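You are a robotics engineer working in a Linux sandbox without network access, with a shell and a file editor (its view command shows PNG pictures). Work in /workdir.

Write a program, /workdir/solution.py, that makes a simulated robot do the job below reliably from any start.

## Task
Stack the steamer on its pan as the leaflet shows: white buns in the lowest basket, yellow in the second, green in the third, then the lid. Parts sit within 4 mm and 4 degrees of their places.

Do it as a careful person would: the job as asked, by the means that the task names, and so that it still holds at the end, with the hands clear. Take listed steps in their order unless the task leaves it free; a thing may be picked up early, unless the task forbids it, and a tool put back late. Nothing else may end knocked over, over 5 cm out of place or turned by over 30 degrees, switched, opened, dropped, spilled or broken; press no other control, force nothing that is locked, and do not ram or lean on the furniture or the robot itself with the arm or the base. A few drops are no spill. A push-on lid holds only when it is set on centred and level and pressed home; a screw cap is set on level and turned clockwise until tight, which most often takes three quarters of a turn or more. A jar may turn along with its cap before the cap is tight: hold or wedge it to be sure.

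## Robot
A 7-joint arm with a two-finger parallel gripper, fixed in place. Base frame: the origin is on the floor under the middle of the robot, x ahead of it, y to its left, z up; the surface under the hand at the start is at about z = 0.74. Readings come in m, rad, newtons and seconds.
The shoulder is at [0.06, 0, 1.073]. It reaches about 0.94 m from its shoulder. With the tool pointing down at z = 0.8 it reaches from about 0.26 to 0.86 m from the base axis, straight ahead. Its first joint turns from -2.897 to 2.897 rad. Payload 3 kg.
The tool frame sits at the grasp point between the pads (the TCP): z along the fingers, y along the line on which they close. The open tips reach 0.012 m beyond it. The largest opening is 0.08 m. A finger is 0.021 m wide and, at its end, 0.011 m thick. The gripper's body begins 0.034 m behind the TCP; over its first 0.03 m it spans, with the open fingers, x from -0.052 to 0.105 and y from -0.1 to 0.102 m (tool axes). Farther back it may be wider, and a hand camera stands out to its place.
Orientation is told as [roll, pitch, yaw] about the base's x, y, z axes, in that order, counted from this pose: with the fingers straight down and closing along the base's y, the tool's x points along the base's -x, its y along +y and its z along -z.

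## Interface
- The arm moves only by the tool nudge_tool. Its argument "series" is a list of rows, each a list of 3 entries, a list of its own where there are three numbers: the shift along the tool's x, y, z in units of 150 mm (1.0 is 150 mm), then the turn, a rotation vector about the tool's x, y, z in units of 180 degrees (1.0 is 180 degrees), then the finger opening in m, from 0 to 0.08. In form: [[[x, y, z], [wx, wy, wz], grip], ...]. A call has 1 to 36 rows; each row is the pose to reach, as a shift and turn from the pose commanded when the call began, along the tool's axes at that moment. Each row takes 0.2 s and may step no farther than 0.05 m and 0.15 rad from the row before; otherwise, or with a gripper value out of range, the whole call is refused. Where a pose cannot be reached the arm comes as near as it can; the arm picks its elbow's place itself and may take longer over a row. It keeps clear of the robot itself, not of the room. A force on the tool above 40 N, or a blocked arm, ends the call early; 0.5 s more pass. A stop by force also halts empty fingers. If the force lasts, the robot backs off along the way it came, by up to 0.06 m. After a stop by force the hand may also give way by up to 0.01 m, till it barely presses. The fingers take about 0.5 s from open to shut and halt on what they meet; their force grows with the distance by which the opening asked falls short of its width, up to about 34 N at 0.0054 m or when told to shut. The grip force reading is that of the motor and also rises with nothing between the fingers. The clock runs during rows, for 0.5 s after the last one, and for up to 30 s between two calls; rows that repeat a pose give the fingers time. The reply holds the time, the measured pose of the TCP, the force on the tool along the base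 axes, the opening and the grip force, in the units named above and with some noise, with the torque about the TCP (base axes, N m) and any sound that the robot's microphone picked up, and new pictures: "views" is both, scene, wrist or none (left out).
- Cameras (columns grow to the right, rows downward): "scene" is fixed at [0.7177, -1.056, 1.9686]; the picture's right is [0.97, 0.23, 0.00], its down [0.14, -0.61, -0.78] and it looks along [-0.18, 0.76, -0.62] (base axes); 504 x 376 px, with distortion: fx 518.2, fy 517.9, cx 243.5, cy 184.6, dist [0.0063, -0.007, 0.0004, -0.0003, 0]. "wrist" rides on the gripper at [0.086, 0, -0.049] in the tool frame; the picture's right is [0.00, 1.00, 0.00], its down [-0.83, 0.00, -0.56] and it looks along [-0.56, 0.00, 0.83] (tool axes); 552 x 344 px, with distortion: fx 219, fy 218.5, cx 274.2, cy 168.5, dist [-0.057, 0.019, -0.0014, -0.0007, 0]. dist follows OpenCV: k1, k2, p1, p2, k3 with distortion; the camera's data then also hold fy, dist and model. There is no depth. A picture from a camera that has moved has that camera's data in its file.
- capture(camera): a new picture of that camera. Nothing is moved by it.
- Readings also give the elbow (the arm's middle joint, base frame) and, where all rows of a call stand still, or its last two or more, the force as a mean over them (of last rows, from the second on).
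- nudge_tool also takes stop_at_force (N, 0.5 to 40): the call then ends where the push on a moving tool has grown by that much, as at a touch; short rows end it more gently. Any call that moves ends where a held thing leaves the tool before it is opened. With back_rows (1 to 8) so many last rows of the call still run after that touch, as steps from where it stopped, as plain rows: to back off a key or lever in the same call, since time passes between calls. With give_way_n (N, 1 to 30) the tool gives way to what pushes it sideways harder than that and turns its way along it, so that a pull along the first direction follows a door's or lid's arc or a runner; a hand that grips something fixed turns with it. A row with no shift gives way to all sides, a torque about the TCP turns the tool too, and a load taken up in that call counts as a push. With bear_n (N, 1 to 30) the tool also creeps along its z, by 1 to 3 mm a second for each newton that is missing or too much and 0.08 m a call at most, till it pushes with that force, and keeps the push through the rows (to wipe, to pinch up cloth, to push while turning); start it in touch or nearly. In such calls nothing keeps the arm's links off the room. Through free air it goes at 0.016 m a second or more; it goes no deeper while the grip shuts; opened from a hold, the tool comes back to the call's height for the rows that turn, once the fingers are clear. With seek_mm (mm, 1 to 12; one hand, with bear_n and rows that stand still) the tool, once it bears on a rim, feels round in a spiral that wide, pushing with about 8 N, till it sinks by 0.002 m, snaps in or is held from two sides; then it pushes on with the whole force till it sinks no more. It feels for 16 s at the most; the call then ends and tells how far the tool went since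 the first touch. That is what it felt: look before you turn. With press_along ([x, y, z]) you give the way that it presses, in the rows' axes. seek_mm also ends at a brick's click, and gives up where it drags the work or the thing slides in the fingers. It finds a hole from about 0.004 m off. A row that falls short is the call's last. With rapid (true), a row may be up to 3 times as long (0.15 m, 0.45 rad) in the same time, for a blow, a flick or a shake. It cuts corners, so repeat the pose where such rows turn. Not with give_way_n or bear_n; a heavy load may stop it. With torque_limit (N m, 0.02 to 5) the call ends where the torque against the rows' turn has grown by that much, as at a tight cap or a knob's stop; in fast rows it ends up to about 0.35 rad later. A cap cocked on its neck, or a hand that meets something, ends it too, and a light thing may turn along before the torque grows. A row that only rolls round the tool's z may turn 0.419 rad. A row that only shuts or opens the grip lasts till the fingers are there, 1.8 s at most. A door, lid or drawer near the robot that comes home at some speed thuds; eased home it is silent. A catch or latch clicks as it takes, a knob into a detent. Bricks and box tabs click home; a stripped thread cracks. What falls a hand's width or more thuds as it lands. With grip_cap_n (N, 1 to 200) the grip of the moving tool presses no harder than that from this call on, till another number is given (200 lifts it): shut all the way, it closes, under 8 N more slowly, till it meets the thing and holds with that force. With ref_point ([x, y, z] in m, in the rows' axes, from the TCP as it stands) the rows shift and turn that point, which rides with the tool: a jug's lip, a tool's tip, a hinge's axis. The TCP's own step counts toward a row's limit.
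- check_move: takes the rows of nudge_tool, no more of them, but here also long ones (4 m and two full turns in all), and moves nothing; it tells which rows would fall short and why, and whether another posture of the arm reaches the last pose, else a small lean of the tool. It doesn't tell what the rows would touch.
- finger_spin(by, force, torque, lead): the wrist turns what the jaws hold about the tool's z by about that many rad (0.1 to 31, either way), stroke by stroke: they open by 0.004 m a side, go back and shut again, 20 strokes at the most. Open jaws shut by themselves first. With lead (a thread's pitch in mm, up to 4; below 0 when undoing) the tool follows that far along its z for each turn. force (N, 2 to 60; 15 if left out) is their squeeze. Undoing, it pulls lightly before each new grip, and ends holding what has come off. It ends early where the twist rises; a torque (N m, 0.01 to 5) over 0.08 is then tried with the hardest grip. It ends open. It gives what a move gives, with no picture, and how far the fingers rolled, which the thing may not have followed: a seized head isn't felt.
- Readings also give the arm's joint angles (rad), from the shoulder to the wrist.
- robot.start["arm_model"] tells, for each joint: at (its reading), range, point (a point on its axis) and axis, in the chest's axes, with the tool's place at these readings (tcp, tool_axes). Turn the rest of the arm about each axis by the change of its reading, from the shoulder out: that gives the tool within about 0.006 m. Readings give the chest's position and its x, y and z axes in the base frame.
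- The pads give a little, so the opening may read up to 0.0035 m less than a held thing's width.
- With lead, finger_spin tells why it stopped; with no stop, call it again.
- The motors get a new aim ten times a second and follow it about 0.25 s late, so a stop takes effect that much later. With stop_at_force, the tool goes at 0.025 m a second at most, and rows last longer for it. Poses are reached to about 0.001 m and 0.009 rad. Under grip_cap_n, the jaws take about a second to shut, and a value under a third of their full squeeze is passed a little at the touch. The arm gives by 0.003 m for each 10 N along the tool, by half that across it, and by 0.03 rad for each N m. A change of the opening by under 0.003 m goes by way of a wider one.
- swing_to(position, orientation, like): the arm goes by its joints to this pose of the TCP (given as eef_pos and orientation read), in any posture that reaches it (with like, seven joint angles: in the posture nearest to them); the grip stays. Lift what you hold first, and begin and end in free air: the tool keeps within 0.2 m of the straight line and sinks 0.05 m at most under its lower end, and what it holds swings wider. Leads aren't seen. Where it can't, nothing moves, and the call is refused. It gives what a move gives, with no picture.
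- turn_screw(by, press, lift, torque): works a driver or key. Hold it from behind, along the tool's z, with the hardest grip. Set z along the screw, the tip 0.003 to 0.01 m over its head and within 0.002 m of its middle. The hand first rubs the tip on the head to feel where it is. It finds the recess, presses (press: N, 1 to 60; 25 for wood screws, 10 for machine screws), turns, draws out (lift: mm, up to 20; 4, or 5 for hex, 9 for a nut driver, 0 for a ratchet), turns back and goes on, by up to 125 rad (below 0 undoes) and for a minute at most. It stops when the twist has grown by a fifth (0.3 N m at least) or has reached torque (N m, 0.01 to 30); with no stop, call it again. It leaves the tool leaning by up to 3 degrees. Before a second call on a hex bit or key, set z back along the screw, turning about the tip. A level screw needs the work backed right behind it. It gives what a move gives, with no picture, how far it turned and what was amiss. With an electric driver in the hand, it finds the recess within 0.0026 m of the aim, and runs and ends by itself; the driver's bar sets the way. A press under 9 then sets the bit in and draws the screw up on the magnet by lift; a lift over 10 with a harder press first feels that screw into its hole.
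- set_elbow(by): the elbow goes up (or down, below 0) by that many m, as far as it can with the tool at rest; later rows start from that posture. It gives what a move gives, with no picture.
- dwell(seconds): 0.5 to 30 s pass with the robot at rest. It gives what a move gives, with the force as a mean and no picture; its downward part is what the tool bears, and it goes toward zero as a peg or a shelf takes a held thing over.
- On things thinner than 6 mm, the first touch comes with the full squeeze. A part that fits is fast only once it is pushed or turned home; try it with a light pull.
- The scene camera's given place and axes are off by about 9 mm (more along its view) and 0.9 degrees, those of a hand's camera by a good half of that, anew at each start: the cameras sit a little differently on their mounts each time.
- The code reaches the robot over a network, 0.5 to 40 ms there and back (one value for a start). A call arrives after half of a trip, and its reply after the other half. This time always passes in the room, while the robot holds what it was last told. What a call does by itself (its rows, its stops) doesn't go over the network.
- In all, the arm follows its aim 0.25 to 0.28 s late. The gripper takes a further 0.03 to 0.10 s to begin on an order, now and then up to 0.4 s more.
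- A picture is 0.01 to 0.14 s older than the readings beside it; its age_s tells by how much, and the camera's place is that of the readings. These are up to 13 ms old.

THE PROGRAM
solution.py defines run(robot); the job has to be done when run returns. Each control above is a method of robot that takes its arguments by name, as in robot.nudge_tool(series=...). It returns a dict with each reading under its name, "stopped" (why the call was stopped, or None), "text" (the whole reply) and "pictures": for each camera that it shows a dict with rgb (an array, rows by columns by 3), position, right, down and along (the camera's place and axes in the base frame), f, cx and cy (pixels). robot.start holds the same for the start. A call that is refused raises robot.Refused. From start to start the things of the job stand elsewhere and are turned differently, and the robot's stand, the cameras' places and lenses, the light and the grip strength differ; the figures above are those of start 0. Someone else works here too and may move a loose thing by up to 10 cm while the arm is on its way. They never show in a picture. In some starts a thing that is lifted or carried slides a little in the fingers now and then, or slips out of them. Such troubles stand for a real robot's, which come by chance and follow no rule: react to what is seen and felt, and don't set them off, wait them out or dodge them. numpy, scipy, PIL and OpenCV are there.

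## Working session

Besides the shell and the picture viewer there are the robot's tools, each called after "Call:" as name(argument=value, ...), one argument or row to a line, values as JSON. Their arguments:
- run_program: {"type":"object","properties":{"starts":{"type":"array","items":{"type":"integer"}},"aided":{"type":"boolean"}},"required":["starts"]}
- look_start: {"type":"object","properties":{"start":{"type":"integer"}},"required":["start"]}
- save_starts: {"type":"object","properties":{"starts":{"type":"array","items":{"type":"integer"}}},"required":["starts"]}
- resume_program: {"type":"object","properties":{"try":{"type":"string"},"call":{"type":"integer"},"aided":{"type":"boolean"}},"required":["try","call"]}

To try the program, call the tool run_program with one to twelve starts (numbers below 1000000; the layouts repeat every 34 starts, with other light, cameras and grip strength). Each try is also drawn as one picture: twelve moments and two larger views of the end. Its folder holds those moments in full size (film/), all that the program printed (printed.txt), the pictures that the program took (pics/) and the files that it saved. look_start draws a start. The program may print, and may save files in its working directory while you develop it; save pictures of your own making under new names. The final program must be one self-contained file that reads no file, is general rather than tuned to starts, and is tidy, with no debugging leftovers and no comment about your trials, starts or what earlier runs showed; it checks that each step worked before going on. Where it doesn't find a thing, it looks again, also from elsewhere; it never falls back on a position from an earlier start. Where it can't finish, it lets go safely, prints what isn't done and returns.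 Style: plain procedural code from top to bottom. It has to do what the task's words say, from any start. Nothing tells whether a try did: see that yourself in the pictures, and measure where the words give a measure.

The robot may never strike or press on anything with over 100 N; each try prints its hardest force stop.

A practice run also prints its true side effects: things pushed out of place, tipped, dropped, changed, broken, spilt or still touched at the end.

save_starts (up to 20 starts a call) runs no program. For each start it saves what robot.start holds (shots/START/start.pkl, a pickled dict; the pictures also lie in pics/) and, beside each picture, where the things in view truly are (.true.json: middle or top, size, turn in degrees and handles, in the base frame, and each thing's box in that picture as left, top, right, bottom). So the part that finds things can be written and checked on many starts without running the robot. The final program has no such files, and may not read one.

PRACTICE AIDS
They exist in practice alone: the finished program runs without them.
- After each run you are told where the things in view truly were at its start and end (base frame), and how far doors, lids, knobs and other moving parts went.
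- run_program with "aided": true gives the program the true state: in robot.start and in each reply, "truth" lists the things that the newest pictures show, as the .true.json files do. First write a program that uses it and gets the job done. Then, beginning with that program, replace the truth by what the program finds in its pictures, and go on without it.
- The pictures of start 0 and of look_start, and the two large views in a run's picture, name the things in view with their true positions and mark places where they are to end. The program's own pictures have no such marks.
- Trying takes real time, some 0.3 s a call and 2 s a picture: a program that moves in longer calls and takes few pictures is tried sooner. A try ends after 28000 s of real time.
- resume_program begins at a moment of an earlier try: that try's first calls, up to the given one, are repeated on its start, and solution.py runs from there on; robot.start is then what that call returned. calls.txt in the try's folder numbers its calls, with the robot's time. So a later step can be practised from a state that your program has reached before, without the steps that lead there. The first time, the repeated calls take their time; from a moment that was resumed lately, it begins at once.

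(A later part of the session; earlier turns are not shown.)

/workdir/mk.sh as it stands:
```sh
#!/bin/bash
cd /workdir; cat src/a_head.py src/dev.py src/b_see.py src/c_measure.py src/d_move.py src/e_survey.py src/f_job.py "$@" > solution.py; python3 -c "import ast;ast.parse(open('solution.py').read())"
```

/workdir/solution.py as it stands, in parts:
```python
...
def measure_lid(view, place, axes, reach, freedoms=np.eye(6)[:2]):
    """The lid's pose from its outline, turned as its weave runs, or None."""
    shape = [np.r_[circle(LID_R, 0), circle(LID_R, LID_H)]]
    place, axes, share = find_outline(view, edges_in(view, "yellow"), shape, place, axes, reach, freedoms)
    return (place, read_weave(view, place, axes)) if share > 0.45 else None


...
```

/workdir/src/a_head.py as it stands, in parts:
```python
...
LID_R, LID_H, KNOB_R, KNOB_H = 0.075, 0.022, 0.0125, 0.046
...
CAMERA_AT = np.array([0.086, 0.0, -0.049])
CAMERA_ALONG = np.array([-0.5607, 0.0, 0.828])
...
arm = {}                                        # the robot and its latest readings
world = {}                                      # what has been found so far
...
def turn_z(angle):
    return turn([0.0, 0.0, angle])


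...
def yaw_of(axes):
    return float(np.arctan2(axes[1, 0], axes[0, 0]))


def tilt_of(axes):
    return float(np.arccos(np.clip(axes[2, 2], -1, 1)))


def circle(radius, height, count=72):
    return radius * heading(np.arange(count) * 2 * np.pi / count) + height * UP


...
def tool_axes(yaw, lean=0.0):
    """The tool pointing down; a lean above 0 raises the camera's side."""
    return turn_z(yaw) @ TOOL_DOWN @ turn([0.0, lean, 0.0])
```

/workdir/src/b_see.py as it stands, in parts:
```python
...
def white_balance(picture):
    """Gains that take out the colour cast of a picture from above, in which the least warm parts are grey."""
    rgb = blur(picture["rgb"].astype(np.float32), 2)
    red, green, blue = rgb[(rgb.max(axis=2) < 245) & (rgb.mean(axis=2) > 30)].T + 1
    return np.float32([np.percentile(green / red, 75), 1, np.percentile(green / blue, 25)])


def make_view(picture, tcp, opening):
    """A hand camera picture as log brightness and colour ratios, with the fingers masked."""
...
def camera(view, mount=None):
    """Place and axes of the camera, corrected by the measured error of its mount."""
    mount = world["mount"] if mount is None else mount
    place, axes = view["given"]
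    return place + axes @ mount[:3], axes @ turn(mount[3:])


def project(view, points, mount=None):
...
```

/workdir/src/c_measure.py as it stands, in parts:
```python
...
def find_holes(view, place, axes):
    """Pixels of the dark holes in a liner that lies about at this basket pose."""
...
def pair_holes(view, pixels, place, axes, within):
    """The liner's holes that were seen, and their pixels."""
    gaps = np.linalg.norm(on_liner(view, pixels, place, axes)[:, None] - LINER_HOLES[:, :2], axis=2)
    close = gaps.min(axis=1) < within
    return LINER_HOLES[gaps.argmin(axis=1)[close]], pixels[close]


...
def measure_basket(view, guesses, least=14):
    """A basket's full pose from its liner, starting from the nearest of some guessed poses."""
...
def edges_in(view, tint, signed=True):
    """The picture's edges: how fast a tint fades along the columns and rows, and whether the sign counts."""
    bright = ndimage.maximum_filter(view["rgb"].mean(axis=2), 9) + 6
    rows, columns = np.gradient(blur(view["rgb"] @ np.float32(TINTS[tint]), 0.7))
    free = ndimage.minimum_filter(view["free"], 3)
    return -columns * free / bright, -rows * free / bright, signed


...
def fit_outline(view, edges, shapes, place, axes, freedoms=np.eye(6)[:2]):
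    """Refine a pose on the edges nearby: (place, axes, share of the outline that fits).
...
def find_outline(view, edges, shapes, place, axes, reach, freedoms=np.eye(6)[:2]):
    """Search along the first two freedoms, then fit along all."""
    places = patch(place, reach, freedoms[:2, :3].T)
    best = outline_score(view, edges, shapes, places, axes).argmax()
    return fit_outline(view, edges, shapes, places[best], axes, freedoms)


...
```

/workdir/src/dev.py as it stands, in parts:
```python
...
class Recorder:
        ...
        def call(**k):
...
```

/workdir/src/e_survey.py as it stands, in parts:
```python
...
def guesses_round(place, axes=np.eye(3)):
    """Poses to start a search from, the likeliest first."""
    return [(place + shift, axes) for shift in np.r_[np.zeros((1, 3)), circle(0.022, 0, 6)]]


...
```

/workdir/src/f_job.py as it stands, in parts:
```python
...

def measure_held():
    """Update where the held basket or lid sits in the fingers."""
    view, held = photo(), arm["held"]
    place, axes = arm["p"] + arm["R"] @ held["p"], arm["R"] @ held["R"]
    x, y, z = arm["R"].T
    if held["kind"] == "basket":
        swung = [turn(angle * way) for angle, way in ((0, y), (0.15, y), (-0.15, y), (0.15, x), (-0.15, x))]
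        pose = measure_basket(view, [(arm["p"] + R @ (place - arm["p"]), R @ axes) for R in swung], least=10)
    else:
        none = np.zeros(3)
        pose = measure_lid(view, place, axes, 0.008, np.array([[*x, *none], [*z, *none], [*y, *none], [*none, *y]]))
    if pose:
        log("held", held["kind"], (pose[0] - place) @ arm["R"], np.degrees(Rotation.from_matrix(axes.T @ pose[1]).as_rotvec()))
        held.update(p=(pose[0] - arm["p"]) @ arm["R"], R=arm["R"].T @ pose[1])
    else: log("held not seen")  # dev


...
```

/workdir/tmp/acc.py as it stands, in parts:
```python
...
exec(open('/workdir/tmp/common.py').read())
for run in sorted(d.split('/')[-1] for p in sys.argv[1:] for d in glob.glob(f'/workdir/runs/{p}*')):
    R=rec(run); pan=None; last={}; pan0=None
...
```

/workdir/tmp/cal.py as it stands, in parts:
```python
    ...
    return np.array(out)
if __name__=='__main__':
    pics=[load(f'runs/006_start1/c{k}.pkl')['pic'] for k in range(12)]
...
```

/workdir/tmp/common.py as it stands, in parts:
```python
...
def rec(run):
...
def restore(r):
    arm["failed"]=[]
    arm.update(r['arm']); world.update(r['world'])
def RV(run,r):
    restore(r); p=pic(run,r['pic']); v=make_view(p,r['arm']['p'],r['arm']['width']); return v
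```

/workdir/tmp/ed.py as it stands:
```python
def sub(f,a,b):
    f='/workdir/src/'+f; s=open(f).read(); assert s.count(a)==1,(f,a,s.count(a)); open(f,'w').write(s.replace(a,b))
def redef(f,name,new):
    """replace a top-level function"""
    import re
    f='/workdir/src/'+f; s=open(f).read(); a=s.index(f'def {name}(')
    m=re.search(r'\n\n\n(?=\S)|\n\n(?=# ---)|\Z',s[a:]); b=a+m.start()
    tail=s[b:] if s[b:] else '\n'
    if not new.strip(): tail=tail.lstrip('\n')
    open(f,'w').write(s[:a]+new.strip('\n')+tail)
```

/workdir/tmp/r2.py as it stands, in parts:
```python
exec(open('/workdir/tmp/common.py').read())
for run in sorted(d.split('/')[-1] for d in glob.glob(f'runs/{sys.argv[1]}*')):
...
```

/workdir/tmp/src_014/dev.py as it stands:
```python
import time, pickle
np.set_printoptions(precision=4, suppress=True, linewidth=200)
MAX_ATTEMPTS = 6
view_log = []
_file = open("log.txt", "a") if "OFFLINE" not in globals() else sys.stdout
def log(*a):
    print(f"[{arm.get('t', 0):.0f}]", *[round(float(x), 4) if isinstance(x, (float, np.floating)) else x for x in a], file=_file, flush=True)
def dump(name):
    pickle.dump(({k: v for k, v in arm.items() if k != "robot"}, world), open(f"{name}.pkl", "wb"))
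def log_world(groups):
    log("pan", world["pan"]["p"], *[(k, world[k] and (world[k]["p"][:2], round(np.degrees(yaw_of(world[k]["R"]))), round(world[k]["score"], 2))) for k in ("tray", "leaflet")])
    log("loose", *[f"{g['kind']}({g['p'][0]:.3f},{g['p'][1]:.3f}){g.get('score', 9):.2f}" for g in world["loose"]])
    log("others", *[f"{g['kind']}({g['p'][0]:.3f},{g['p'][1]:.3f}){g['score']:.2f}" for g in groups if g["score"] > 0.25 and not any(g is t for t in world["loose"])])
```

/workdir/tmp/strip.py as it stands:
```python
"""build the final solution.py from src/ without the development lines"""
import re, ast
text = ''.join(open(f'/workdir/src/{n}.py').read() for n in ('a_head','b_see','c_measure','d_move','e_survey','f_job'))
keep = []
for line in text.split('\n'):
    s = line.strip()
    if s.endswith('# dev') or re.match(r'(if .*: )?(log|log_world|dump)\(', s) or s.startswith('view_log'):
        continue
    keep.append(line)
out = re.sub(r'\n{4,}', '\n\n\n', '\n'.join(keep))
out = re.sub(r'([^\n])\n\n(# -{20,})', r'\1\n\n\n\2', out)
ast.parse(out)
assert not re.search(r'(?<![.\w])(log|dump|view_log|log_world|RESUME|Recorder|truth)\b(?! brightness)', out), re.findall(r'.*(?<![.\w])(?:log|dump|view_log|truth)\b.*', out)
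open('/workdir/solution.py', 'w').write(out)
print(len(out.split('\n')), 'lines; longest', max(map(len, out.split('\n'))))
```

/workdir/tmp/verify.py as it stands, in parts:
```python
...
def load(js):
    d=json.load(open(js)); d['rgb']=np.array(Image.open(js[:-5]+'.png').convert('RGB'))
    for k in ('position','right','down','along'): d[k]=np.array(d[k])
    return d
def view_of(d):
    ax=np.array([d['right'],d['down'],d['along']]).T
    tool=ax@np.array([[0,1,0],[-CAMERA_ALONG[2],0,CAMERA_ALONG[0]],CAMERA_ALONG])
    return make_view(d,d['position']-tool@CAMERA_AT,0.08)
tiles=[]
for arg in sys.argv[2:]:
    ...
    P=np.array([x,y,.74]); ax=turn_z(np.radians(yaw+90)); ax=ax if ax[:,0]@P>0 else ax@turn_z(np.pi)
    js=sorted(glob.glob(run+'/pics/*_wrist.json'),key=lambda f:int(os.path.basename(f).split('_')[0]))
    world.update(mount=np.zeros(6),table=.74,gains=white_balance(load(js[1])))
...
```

View /workdir/tmp/a.png

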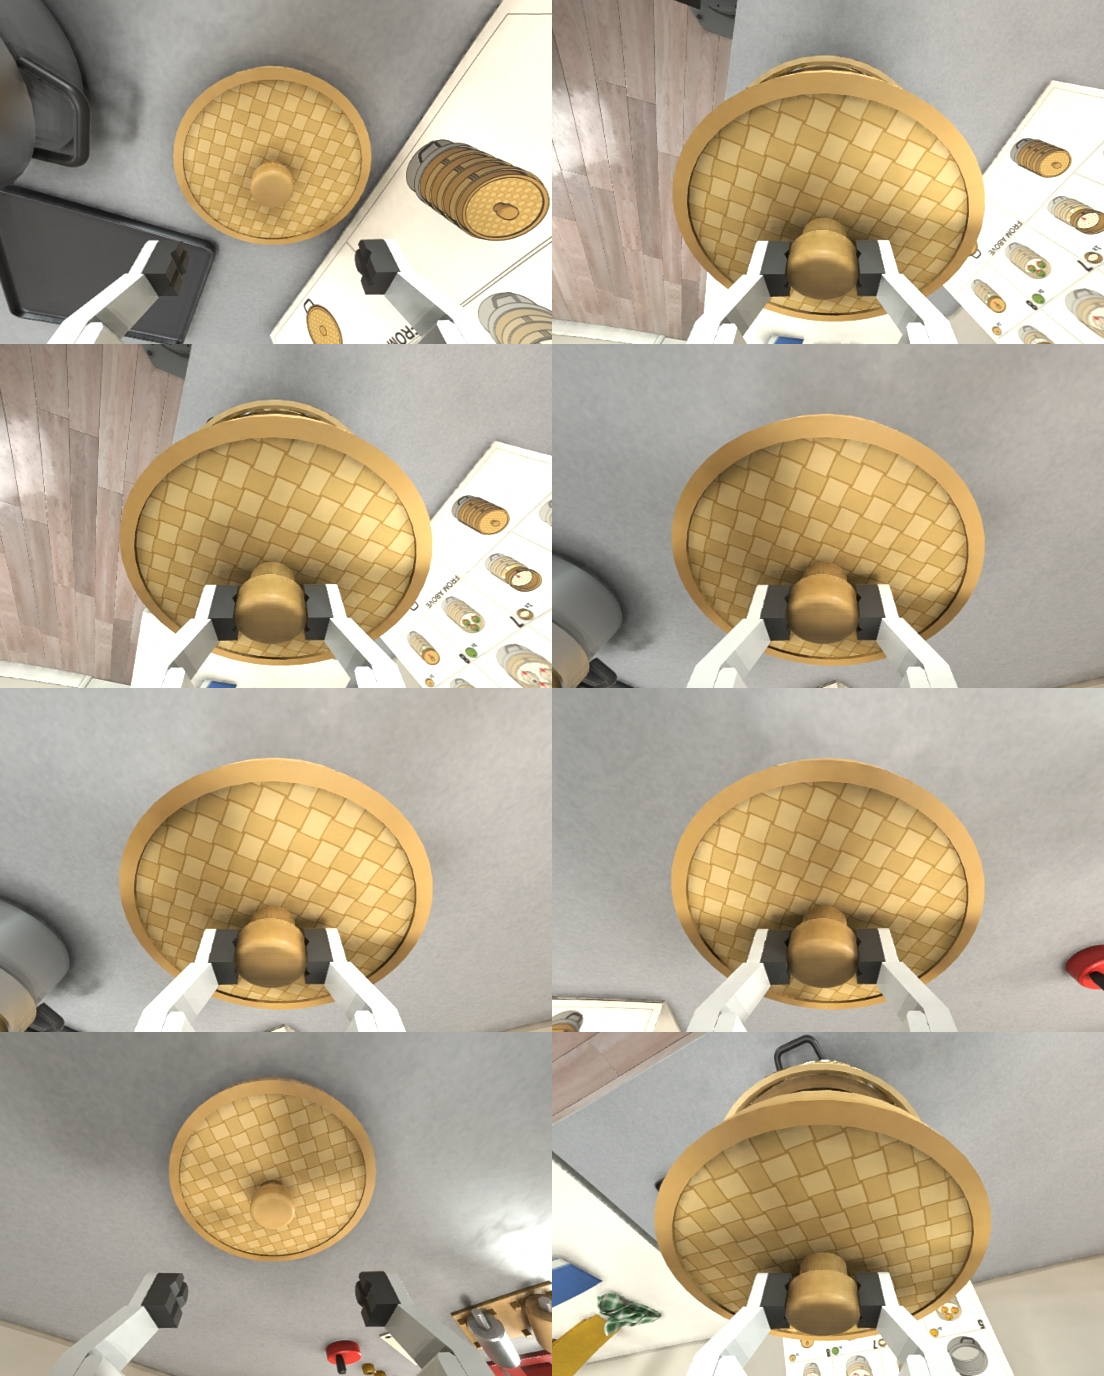

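```bash
cd /workdir && cat > tmp/l1.py <<'EOF'
import sys; sys.argv=['v','049']
src=open('/workdir/tmp/verify.py').read().split('tiles=[]')[0]; exec(src)
run='/workdir/runs/049_start255'
world.update(mount=np.zeros(6),table=.74,gains=white_balance(load(run+'/pics/003_wrist.json')))
# rough mount from the second (good) grip is not known: fit the mount from the calibration views instead
js=sorted(glob.glob(run+'/pics/*_wrist.json'),key=lambda f:int(os.path.basename(f).split('_')[0]))
place=np.array([.023,.656,.74]); axes=np.eye(3); looks=[]
for f in js[7:18]:
    v=view_of(load(f)); pose=measure_basket(v,guesses_round(place,axes))
    if pose and np.linalg.norm(camera(v)[0]-place)<.3:
        looks.append((v,*pair_holes(v,find_holes(v,*pose),*pose,.001))); place,axes=np.r_[pose[0][:2],.74],turn_z(yaw_of(pose[1]))
def errors(x):
    return np.r_[np.concatenate([project(v,x[6:9]+h@turn_z(x[9]).T,x[:6])-s for v,h,s in looks]).ravel(),30*x[:6]]
fit=least_squares(errors,np.r_[np.zeros(6),place,yaw_of(axes)],loss='soft_l1',f_scale=.3,x_scale=.01); print(len(looks),fit.x.round(4),fit.fun.std())
world['mount']=fit.x[:6]
def held_view(n):
    d=load(f'{run}/pics/{n}_wrist.json'); ax=np.array([d['right'],d['down'],d['along']]).T
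    tool=ax@np.array([[0,1,0],[-CAMERA_ALONG[2],0,CAMERA_ALONG[0]],CAMERA_ALONG]); tcp=d['position']-tool@CAMERA_AT
    return make_view(d,tcp,.0285),tcp
if __name__=='__main__':
  for n in (463,473,481,492,501,509,556,567):
    v,tcp=held_view(n); T=v['tool']; x,y,z=T.T; none=np.zeros(3)
    print(n,'tool lean',round(np.degrees(tilt_of(-T)),1), 'z', tcp[2].round(4))
    if n in (463,556): continue
    shape=[np.r_[circle(LID_R,0),circle(LID_R,LID_H)]]; E=edges_in(v,'yellow'); F=np.array([[*x,*none],[*z,*none],[*y,*none],[*none,*y]])
    for a in (-.1,0,.1,.2,.3):
        R=T@tool_axes(0,a).T; p=tcp-R@[0,0,.039]
        p2,R2,sh=find_outline(v,E,shape,p,R,.008,F)
        print('   start lean',a,'-> share',round(sh,2),'lean',round(np.arctan2(-(R2[:,2]@x),-(R2[:,2]@z)),3),'knob in tool',((p2+R2@[0,0,.039]-tcp)@T).round(4))
EOF
python3 tmp/l1.py 2>&1 | tail -50 | cut -c1-160
```

```text
6 [ 2.100e-03  7.000e-04 -1.900e-03  5.200e-03 -2.400e-03  8.700e-03
  2.230e-02  6.560e-01  7.405e-01  3.872e-01] 0.10500280820526203
463 tool lean 6.6 z 0.8491
473 tool lean 6.6 z 1.0381
   start lean -0.1 -> share 0.4 lean 0.055 knob in tool [-0.0049  0.0004  0.0023]
   start lean 0 -> share 0.4 lean -0.007 knob in tool [-0.003  -0.     -0.0001]
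   start lean 0.1 -> share 0.53 lean -0.123 knob in tool [ 0.0006  0.0006 -0.0006]
   start lean 0.2 -> share 0.43 lean -0.227 knob in tool [ 0.0034  0.0012 -0.0013]
   start lean 0.3 -> share 0.45 lean -0.209 knob in tool [0.0026 0.0011 0.0021]
481 tool lean 7.1 z 1.0378
   start lean -0.1 -> share 0.37 lean 0.083 knob in tool [-0.0055  0.0003  0.0033]
   start lean 0 -> share 0.45 lean -0.029 knob in tool [-0.0026  0.0009  0.0016]
   start lean 0.1 -> share 0.57 lean -0.119 knob in tool [ 0.0006  0.0005 -0.0003]
   start lean 0.2 -> share 0.58 lean -0.126 knob in tool [0.0004 0.0009 0.0052]
   start lean 0.3 -> share 0.45 lean -0.219 knob in tool [0.0029 0.0009 0.0018]
492 tool lean 7.3 z 0.8449
   start lean -0.1 -> share 0.44 lean 0.084 knob in tool [-0.0058  0.0004  0.0031]
   start lean 0 -> share 0.48 lean -0.03 knob in tool [-0.0026  0.001   0.0018]
   start lean 0.1 -> share 0.58 lean -0.123 knob in tool [ 0.0007  0.0005 -0.0004]
   start lean 0.2 -> share 0.61 lean -0.126 knob in tool [0.0003 0.0007 0.0054]
   start lean 0.3 -> share 0.45 lean -0.21 knob in tool [0.0026 0.0008 0.0024]
501 tool lean 7.3 z 0.8449
   start lean -0.1 -> share 0.43 lean 0.087 knob in tool [-0.0058  0.0004  0.0032]
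   start lean 0 -> share 0.5 lean -0.033 knob in tool [-0.0025  0.0011  0.002 ]
   start lean 0.1 -> share 0.58 lean -0.119 knob in tool [ 0.0006  0.0005 -0.0002]
   start lean 0.2 -> share 0.61 lean -0.127 knob in tool [0.0003 0.0006 0.0054]
   start lean 0.3 -> share 0.45 lean -0.2 knob in tool [0.0023 0.0008 0.0025]
509 tool lean 7.2 z 0.8446
   start lean -0.1 -> share 0.36 lean 0.111 knob in tool [-0.007   0.0009  0.0078]
   start lean 0 -> share 0.47 lean -0.029 knob in tool [-0.0026  0.0009  0.0015]
   start lean 0.1 -> share 0.58 lean -0.12 knob in tool [ 0.0006  0.0006 -0.0001]
   start lean 0.2 -> share 0.59 lean -0.127 knob in tool [0.0003 0.0005 0.0055]
   start lean 0.3 -> share 0.47 lean -0.22 knob in tool [0.0029 0.0006 0.002 ]
556 tool lean 0.4 z 0.8489
567 tool lean 0.4 z 1.0383
   start lean -0.1 -> share 0.9 lean 0.005 knob in tool [ 0.0009  0.0002 -0.0004]
   start lean 0 -> share 0.97 lean 0.005 knob in tool [ 0.0009  0.0002 -0.0004]
   start lean 0.1 -> share 0.9 lean 0.001 knob in tool [ 0.001   0.0002 -0.0004]
   start lean 0.2 -> share 0.42 lean -0.167 knob in tool [ 0.0062  0.0002 -0.0041]
   start lean 0.3 -> share 0.31 lean -0.283 knob in tool [-0.0054  0.0002  0.001 ]
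```

```bash
cd /workdir && cat > tmp/l2.py <<'EOF'
__name__='x'
exec(open('/workdir/tmp/l1.py').read())
ims=[]
for n in (473,509):
    v,tcp=held_view(n); T=v['tool']; x,y,z=T.T; none=np.zeros(3)
    shape=[np.r_[circle(LID_R,0),circle(LID_R,LID_H)]]; E=edges_in(v,'yellow'); F=np.array([[*x,*none],[*z,*none],[*y,*none],[*none,*y],[*none,*x]])
    res=[]
    for a in np.arange(-.05,.3,.05):
        for dz in (0,.003,.006,.009):
          for dx in (-.003,0,.003):
            R=T@tool_axes(0,a).T; p=tcp-R@[0,0,.039]+dz*z+dx*x
            p2,R2,sh=fit_outline(v,E,shape,p,R,F)
            res.append((sh,a,dz,dx,p2,R2))
    res.sort(key=lambda r:-r[0])
    for sh,a,dz,dx,p2,R2 in res[:6]:
        print(n,round(a,2),dz,dx,'share',round(sh,2),'lean',round(np.arctan2(-(R2[:,2]@x),-(R2[:,2]@z)),3),'roll',round(R2[:,2]@y,3),'knob',((p2+R2@[0,0,.039]-tcp)@T).round(4))
    img=cv2.resize(load(f'{run}/pics/{n}_wrist.png'[:-4]+'.json')['rgb'],None,fx=2,fy=2,interpolation=cv2.INTER_CUBIC)
    R=T@tool_axes(0,.12).T; p=tcp-R@[0,0,.039]
    for (pp,RR),col in (((p,R),(0,0,255)),(res[0][4:],(255,0,0))):
        for q in project(v,pp+np.r_[circle(LID_R,LID_H),circle(KNOB_R,KNOB_H,24)]@RR.T): cv2.circle(img,tuple(np.round(q*2+.5).astype(int).tolist()),1,col,-1)
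    ims.append(img)
Image.fromarray(np.vstack(ims)).save('/workdir/tmp/a.png')
EOF
python3 tmp/l2.py 2>&1 | tail -13 | cut -c1-160
```

```text
  2.230e-02  6.560e-01  7.405e-01  3.872e-01] 0.10500280820526203
473 0.1 0 0 share 0.95 lean -0.128 roll -0.047 knob [ 0.0005 -0.0002  0.0028]
473 0.1 0.003 0 share 0.95 lean -0.127 roll -0.047 knob [ 0.0005 -0.0002  0.0027]
473 0.15 0.006 0 share 0.93 lean -0.128 roll -0.047 knob [ 0.0005 -0.0002  0.0027]
473 0.25 0 0.003 share 0.82 lean -0.128 roll -0.046 knob [ 0.0005 -0.0001  0.0028]
473 0.15 0.003 0 share 0.75 lean -0.125 roll -0.05 knob [ 0.0004 -0.0002  0.0025]
473 0.2 0.003 0.003 share 0.71 lean -0.13 roll -0.05 knob [ 0.0007 -0.0004  0.0028]
509 0.1 0 0 share 1.0 lean -0.125 roll -0.04 knob [ 0.0005 -0.0001  0.0026]
509 0.1 0.003 0 share 1.0 lean -0.125 roll -0.039 knob [ 0.0005 -0.0001  0.0026]
509 0.15 0.006 0 share 1.0 lean -0.125 roll -0.04 knob [ 0.0005 -0.0002  0.0026]
509 0.2 0.006 0.003 share 1.0 lean -0.124 roll -0.039 knob [ 0.0005 -0.0001  0.0026]
509 0.25 0 0.003 share 1.0 lean -0.125 roll -0.039 knob [ 0.0005 -0.0001  0.0026]
509 0.15 0 0.003 share 0.98 lean -0.126 roll -0.039 knob [ 0.0005 -0.0001  0.0026]
```

View /workdir/tmp/a.png

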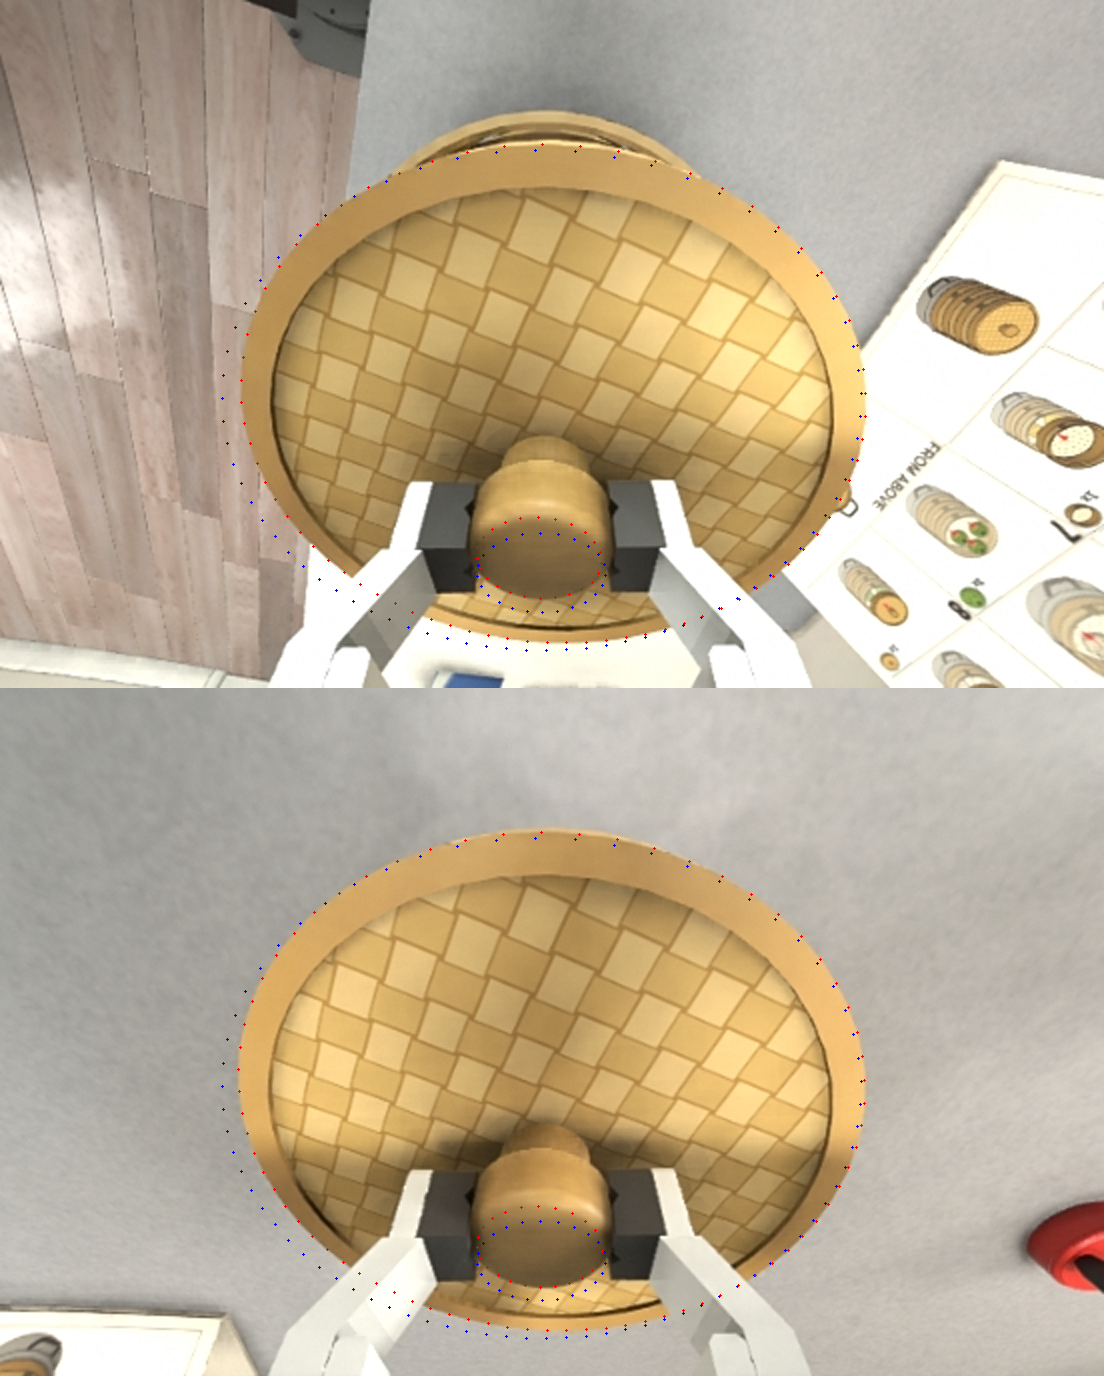

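```bash
cd /workdir && ./mk.sh && cat tmp/common.py | head -50; cat > tmp/l3.py <<'EOF'
exec(open('/workdir/tmp/common.py').read())
log=lambda *a:None
for run in sorted(d.split('/')[-1] for p in ('041','042','043','044','046','047') for d in glob.glob(f'/workdir/runs/{p}*')):
    for r in rec(run):
        if r['name']=='capture' and 'measure_held' in r['by'] and r['arm']['held'] and r['arm']['held']['kind']=='lid':
            restore(r); v=RV(run,r); T=v['tool']; held=arm['held']; x,y,z=T.T; none=np.zeros(3)
            place,axes=arm['p']+T@held['p'],T@held['R']
            shape=[np.r_[circle(LID_R,0),circle(LID_R,LID_H)]]; E=edges_in(v,'yellow'); out=[]
            F=np.array([[*x,*none],[*z,*none],[*y,*none],[*none,*y],[*none,*x]])
            for f in (F[:4],F):
                p,R,sh=find_outline(v,E,shape,place,axes,.008,f)
                out.append(f"{sh:.2f} d{(1000*(p-place)@T).round(1)} r{np.degrees(Rotation.from_matrix(R@axes.T).as_rotvec()@T)[:2].round(1)}")
            print(run[:3],run[9:],' | '.join(out))
EOF
python3 tmp/l3.py 2>&1 | tail -50 | cut -c1-170
```

```text
OFFLINE=1
import sys,glob,pickle,time,json; sys.path.insert(0,'/workdir/tmp')
from truth import truth
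exec(''.join(open('/workdir/src/'+f).read() for f in ('a_head.py','dev.py','b_see.py','c_measure.py','d_move.py','e_survey.py','f_job.py')))
arm["shoulder"]=np.array([0.06,0,1.073]); arm["failed"]=[]
world.update(mount=np.zeros(6), table=0.74, pan=None, tray=None, leaflet=None, loose=[], stack=[], laid=[], spots=[], missed=[], blocked=[], near_misses=0, area=[])
GAINS={}; world['gains']=np.ones(3,np.float32)
def pic(run,n):
    if run not in GAINS:
        first=[k for k in nums(run) if k>0][0]; GAINS[run]=white_balance({'rgb':cv2.imread(f'/workdir/runs/{run}/pics/{first:03d}_wrist.png')[...,::-1]})
    world['gains']=GAINS[run]
    d=json.load(open(f'/workdir/runs/{run}/pics/{n:03d}_wrist.json')); d['rgb']=cv2.imread(f'/workdir/runs/{run}/pics/{n:03d}_wrist.png')[...,::-1].copy(); return d
def V(run,n,op=0.08):
    p=pic(run,n); A=np.array([p[k] for k in ("right","down","along")]).T@np.array([[0, 1, 0], [-CAMERA_ALONG[2], 0, CAMERA_ALONG[0]], CAMERA_ALONG]); v=make_view(p,np.array(p["position"])-A@CAMERA_AT,op); return v
def nums(run): return sorted(int(f.split('/')[-1][:-10]) for f in glob.glob(f'/workdir/runs/{run}/pics/*_wrist.png'))
def calib(run):
    import re
    l=[l for l in open(f'/workdir/runs/{run}/printed.txt') if 'calibration' in l][-1]
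    x=np.array(l.split('[')[2].split(']')[0].split(),float); world.update(mount=x[:6],table=x[8]); return x
def rec(run):
    f=open(f'/workdir/runs/{run}/record.pkl','rb'); out=[]
    while True:
        try: out.append(pickle.load(f))
        except EOFError: break
    caps=[r for r in out if r['name']=='capture']; files=sorted((int(f.split('/')[-1].split('_')[0]),f) for f in glob.glob(f'/workdir/runs/{run}/pics/*.png') if not f.split('/')[-1].startswith('000'))
    files=files[max(len(files)-len(caps),0):]
    for r,(n,f) in zip(caps,files): r['pic']=n; r['cam']=f[-9:-4]
    return out
def things(r):
    t=r['reply'].get('truth') or []
    return t['things'] if isinstance(t,dict) else t
def restore(r):
    arm["failed"]=[]
    arm.update(r['arm']); world.update(r['world'])
def RV(run,r):
    restore(r); p=pic(run,r['pic']); v=make_view(p,r['arm']['p'],r['arm']['width']); return v
043 197 0.93 d[-0.2  0.   0.1] r[-0.   0.2] | 0.93 d[-0.2  0.1  0.1] r[0.  0.1]
043 199 0.84 d[-0.1  0.3  0.1] r[-0.   0.1] | 0.84 d[-0.1  0.3  0.1] r[0.1 0.1]
043 200 0.90 d[ 0.1 -0.  -0. ] r[0.  0.1] | 0.90 d[ 0.1 -0.  -0. ] r[0.  0.1]
043 201 0.77 d[ 0.2  0.1 -0.1] r[0.  0.3] | 0.77 d[ 0.2  0.  -0.1] r[-0.1  0.4]
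043 202 0.81 d[ 0.3 -0.  -0.2] r[0.  0.1] | 0.81 d[ 0.3 -0.1 -0.2] r[-0.2  0. ]
043 203 0.93 d[0.4 0.  0.1] r[0.  0.2] | 0.93 d[ 0.4 -0.1  0.1] r[-0.3  0.2]
043 204 0.89 d[ 0.6  0.1 -0.1] r[0. 0.] | 0.89 d[ 0.5  0.1 -0.1] r[-0.2  0. ]
043 205 0.77 d[-0.   0.1  0. ] r[ 0. -0.] | 0.77 d[-0.   0.1  0. ] r[-0. -0.]
043 225 0.97 d[-0.1 -0.  -0. ] r[0. 0.] | 0.97 d[-0.1 -0.  -0. ] r[-0.1  0.1]
044 140 0.56 d[0.2 0.6 1.1] r[0.  0.3] | 0.71 d[0.3 0.6 1.7] r[-0.8 -0.1]
044 153 0.95 d[-0.1  0.2  0.1] r[-0.   0.2] | 0.95 d[-0.1  0.3  0.1] r[0.2 0.2]
044 198 0.83 d[-0.1  0.1  0. ] r[-0.   0.3] | 0.83 d[-0.1  0.1  0. ] r[-0.2  0.3]
044 36 0.82 d[0.2 0.2 0.2] r[-0. -0.] | 0.82 d[0.2 0.2 0.2] r[ 0.1 -0. ]
044 46 0.82 d[0.2 0.2 0.2] r[-0.   0.2] | 0.82 d[0.2 0.3 0.2] r[0.1 0.2]
044 77 0.90 d[0.1 0.1 0.3] r[-0.  0.] | 0.88 d[0.1 0.1 0.3] r[-0.1  0. ]
047 206 0.93 d[ 0.2  0.  -0.2] r[-0.   0.2] | 0.93 d[ 0.2  0.  -0.2] r[-0.   0.2]
047 207 0.82 d[-0.1 -0.   0.1] r[0.  0.4] | 0.82 d[-0.1 -0.1  0.1] r[-0.1  0.3]
047 208 0.90 d[ 0.2 -0.1  0.2] r[-0.  -0.1] | 0.90 d[ 0.2 -0.1  0.2] r[-0.1 -0.1]
047 209 0.63 d[-1.8 -0.9  9.2] r[0.  0.2] | 0.95 d[-1.7 -1.1 10.8] r[1.8 0.3]
047 210 0.93 d[ 0.2 -0.1 -0.2] r[ 0. -0.] | 0.93 d[ 0.2 -0.  -0.2] r[ 0.2 -0.1]
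047 211 0.97 d[-0.1  0.3  0.4] r[-0.   0.5] | 0.97 d[-0.2  0.4  0.4] r[0.  0.4]
047 212 0.92 d[ 0.3 -0.   0. ] r[-0.  0.] | 0.92 d[ 0.3 -0.1  0. ] r[-0.1  0. ]
047 213 0.95 d[ 0.5 -0.   0.2] r[-0.   0.1] | 0.95 d[0.5 0.  0.2] r[0.1 0.1]
```

```bash
cd /workdir && for r in 048_start240 049_start252 049_start256; do echo $r; cat runs/$r/printed.txt; awk '{printf "%s", ($4=="capture"? "C" : $4=="swing_to"? "s" : $4=="dwell"? "" : "n")} $4=="capture"{printf "%d ", $1}' runs/$r/calls.txt | cut -c1-1500; echo; done
```

```text
048_start240
Looking again: the fingers have no room round the white bun.
Looking again: the fingers met something on the way to the basket.
The steamer is stacked.
sC3 sC6 ssC10 sC13 sC16 ssC20 sC23 sC26 sC29 sC32 ssC36 sC39 sC42 sC45 sC48 sC51 sC54 sC57 ssC61 sC64 nnnnnssC73 nnnnnnnnsC84 ssC88 nnnC93 nnsssnnnnnnnnsC109 sssC114 nnnC119 nnssnnnnnnnnsC134 nnsC139 sC142 sC145 sC148 sC151 sC154 sC157 sC160 sC163 sC166 nnnC171 nnsssnnnnnnnnsC187 sssC192 ssC196 sC199 nnnnnsssC209 nnnnnnnnsC220 ssC224 nnnC229 nnsssnnnnnnnnsC245 sssC250 nnnC255 nnsssnnnnnnnnsC271 ssC275 sC278 nnnC283 nnsssnnnnnnnnsC299 ssssC305 sC308 sC311 nnnnnsC319 sC322 ssC326 sC329 sC332 sC335 sC338 sC341 sC344 ssC348 ssC352 ssC356 nnnnnsssC366 nnnnnnnnsC377 sssC382 nnnC387 nnssnnnnnnnnsC402 ssC406 sC409 nnnC414 nnssssnnnnnnnnsC431 sssC436 sC439 nnnC444 nnsssnnnnnnnnsC460 sssC465 sssC470 nnnnnssC479 nnnnnnnnsC490 snnnnnnnsC501 

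049_start252
Looking again: the yellow bun is not where it was.
Looking again: the arm was held up.
The steamer is stacked.
sC3 sC6 sC9 sC12 sC15 sC18 sC21 sC24 ssC28 sC31 ssC35 sC38 sC41 sC44 sC47 sC50 ssC54 sC57 nnnnnsssC67 nnnnnnnnsC78 ssC82 nnnC87 nnsssnnnnnnnnsC103 ssC107 nnnC112 nnsssnnnnnnnnsC128 sssC133 nnnC138 nnsssnnnnnnnnsC154 sC157 ssC161 sC164 nnnnnsssC174 nnnnnnnnsC185 sssC190 nnssC196 sC199 sC202 nnsC207 sC210 sC213 sC216 sC219 sC222 sC225 sC228 ssC232 nnnC237 nnssnnnnnnnnsC252 sssC257 sC260 nnnC265 nnssssnnnnnnnnsC282 sssC287 sC290 nnnC295 nnsssnnnnnnnnsC311 sC314 ssC318 sC321 nnnnnsssC331 nnnnnnnnsC342 sssC347 nnnC352 nnsssnnnnnnnnsssC370 nnnC375 nnsssnnnnnnnnsC391 ssC395 nnnC400 nnssnnnnnnnnsC415 ssC419 sC422 nnnC427 nnsssnnnnnnnnsC443 sssC448 sssC453 nnnnnssC462 nnnnnnnnsC473 snnnnnnnsC484 

049_start256
Looking again: the fingers missed the basket.
The steamer is stacked.
sC3 sC6 sC9 sC12 sC15 sC18 sC21 sC24 ssC28 sC31 sC34 sC37 sC40 sC43 sC46 sC49 ssC53 sC56 nnnnnnsC65 ssC69 sC72 sC75 sC78 sC81 sC84 sC87 ssC91 sC94 sC97 sC100 nnnnnsssC110 nnnnnnnnsC121 sssC126 nnnC131 nnsssnnnnnnnnsC147 ssssC153 nnnC158 nnsssnnnnnnnnsC174 ssC178 sC181 nnnC186 nnsssnnnnnnnnsC202 sssC207 ssC211 sC214 nnnnnsssC224 nnnnnnnnsC235 sssC240 nnnC245 nnssnnnnnnnnsC260 ssssC266 sC269 nnnC274 nnsssnnnnnnnnsC290 sC293 nnnnnnnnsC304 ssssC310 nnnC315 nnssssnnnnnnnnsC332 nnnC337 nnsssnnnnnnnnsC353 sssC358 ssC362 sC365 nnnnnsssC375 nnnnnnnnsC386 ssC390 nnnC395 nnsssnnnnnnnnsC411 sssC416 nnnC421 nnsssnnnnnnnnsC437 sssC442 sC445 nnnC450 nnsssnnnnnnnnsC466 ssC470 sC473 nnnnnssC482 nnnnnnnnsC493 snnnnnnnsC504 
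```

```bash
cd /workdir && sed -n '305,322p' runs/048_start240/calls.txt | tr '\n' ';'; cat > tmp/cc.py <<'EOF'
"""sheet of the pictures of given call numbers of a final-build try: cc.py run call ..."""
import sys,glob,os,numpy as np
from PIL import Image, ImageDraw
run='/workdir/runs/'+sys.argv[1]
caps=[int(l.split()[0]) for l in open(run+'/calls.txt') if 'capture' in l]
fs=sorted(glob.glob(run+'/pics/*_wrist.png'),key=lambda f:int(os.path.basename(f).split('_')[0]))[1:]
ims=[]
for c in sys.argv[2:]:
    im=Image.open(fs[caps.index(int(c))]).convert('RGB'); ImageDraw.Draw(im).text((4,4),c,fill=(255,0,0)); ims.append(np.array(im))
if len(ims)%2: ims.append(ims[0]*0)
Image.fromarray(np.vstack([np.hstack(ims[i:i+2]) for i in range(0,len(ims),2)])).save('/workdir/tmp/a.png')
EOF
python3 tmp/cc.py 048_start240 134 148 305 311 348 356
```

```text
305 530.1 s capture;306 534.7 s swing_to;307 535.7 s dwell;308 535.8 s capture;309 537.8 s swing_to;310 538.8 s dwell;311 538.9 s capture;312 541.1 s nudge_tool;313 542.7 s nudge_tool;314 544.1 s nudge_tool;315 547.2 s nudge_tool;316 548.6 s nudge_tool;317 550.9 s swing_to;318 551.9 s dwell;319 552.0 s capture;320 553.4 s swing_to;321 554.4 s dwell;322 554.4 s capture;
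```

View /workdir/tmp/a.png

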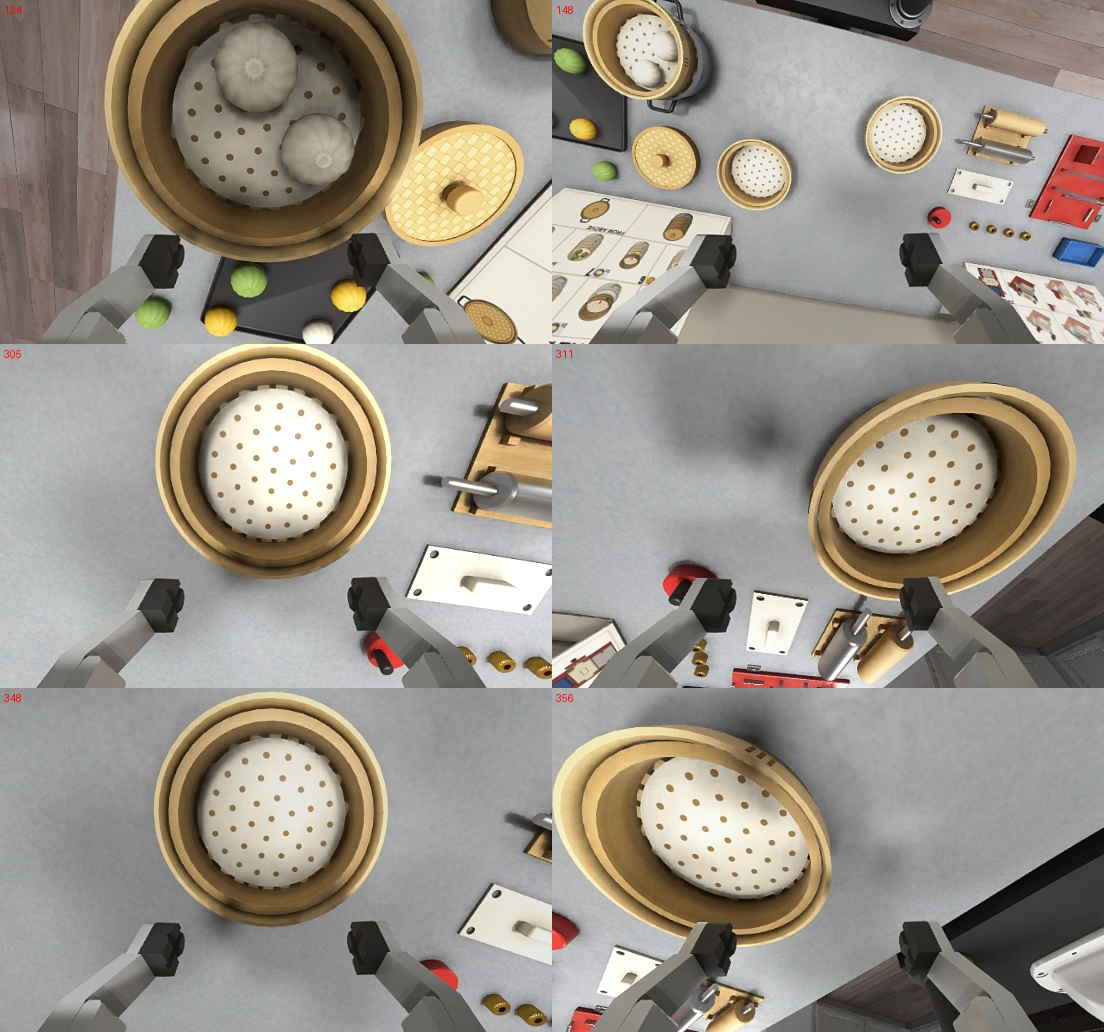

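```bash
cd /workdir && python3 - <<'EOF'
import sys; sys.path.insert(0,'tmp')
from ed import *
sub('f_job.py','''        none = np.zeros(3)
        pose = measure_lid(view, place, axes, 0.008, np.array([[*x, *none], [*z, *none], [*y, *none], [*none, *y]]))
''','''        freedoms = np.array([[*way, 0, 0, 0] for way in (x, z, y)] + [[0, 0, 0, *way] for way in (x, y)])
        pose = measure_lid(view, place, axes, 0.012, freedoms)
''')
EOF
sed -i 's/find_outline(v,E,shape,place,axes,.008,f)/find_outline(v,E,shape,place,axes,.008 if len(f)==4 else .012,f)/' tmp/l3.py; python3 tmp/l3.py | cut -d'|' -f2 | tr '\n' ';' | cut -c1-1400; echo; sed -i 's/\[\*none,\*y\]\])/[*none,*y],[*none,*x]])/; s/p,R,.008,F/p,R,.012,F/; s/for a in (-.1,0,.1,.2,.3)/for a in (.12 if n<550 else 0,)/' tmp/l1.py; python3 tmp/l1.py | grep start; python3 tmp/strip.py && python3 tmp/lint.py && diff tmp/final_048.py solution.py
```

```text
 0.93 d[-0.2  0.1  0.1] r[0.  0.1]; 0.84 d[-0.1  0.3  0.1] r[0.1 0.1]; 0.90 d[ 0.1 -0.  -0. ] r[0.  0.1]; 0.77 d[ 0.2  0.  -0.1] r[-0.1  0.4]; 0.81 d[ 0.3 -0.1 -0.2] r[-0.2  0. ]; 0.93 d[ 0.4 -0.1  0.1] r[-0.3  0.2]; 0.89 d[ 0.5  0.1 -0.1] r[-0.2  0. ]; 0.77 d[-0.   0.1  0. ] r[-0. -0.]; 0.97 d[-0.1 -0.  -0. ] r[-0.1  0.1]; 0.71 d[0.3 0.6 1.7] r[-0.8 -0.1]; 0.95 d[-0.1  0.3  0.1] r[0.2 0.2]; 0.83 d[-0.1  0.1  0. ] r[-0.2  0.3]; 0.82 d[0.2 0.2 0.2] r[ 0.1 -0. ]; 0.82 d[0.2 0.3 0.2] r[0.1 0.2]; 0.88 d[0.1 0.1 0.3] r[-0.1  0. ]; 0.93 d[ 0.2  0.  -0.2] r[-0.   0.2]; 0.82 d[-0.1 -0.1  0.1] r[-0.1  0.3]; 0.90 d[ 0.2 -0.1  0.2] r[-0.1 -0.1]; 0.97 d[-1.7 -1.1 10.8] r[1.7 0.3]; 0.93 d[ 0.2 -0.  -0.2] r[ 0.2 -0.1]; 0.97 d[-0.2  0.4  0.4] r[0.  0.4]; 0.92 d[ 0.3 -0.1  0. ] r[-0.1  0. ]; 0.95 d[0.5 0.  0.2] r[0.1 0.1];

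   start lean 0.12 -> share 0.95 lean -0.127 knob in tool [ 0.0004 -0.0001  0.0027]
   start lean 0.12 -> share 0.85 lean -0.127 knob in tool [ 0.0005 -0.0001  0.0026]
   start lean 0.12 -> share 1.0 lean -0.127 knob in tool [ 0.0005 -0.0001  0.0026]
   start lean 0.12 -> share 1.0 lean -0.125 knob in tool [ 0.0005 -0.0001  0.0026]
   start lean 0.12 -> share 1.0 lean -0.124 knob in tool [ 0.0005 -0.0002  0.0026]
   start lean 0 -> share 0.97 lean 0.006 knob in tool [ 0.0009  0.0001 -0.0004]
1772 lines; longest 120
unused ['run']
1290,1291c1290,1291
<         none = np.zeros(3)
<         pose = measure_lid(view, place, axes, 0.008, np.array([[*x, *none], [*z, *none], [*y, *none], [*none, *y]]))
---
>         freedoms = np.array([[*way, 0, 0, 0] for way in (x, z, y)] + [[0, 0, 0, *way] for way in (x, y)])
>         pose = measure_lid(view, place, axes, 0.012, freedoms)
```

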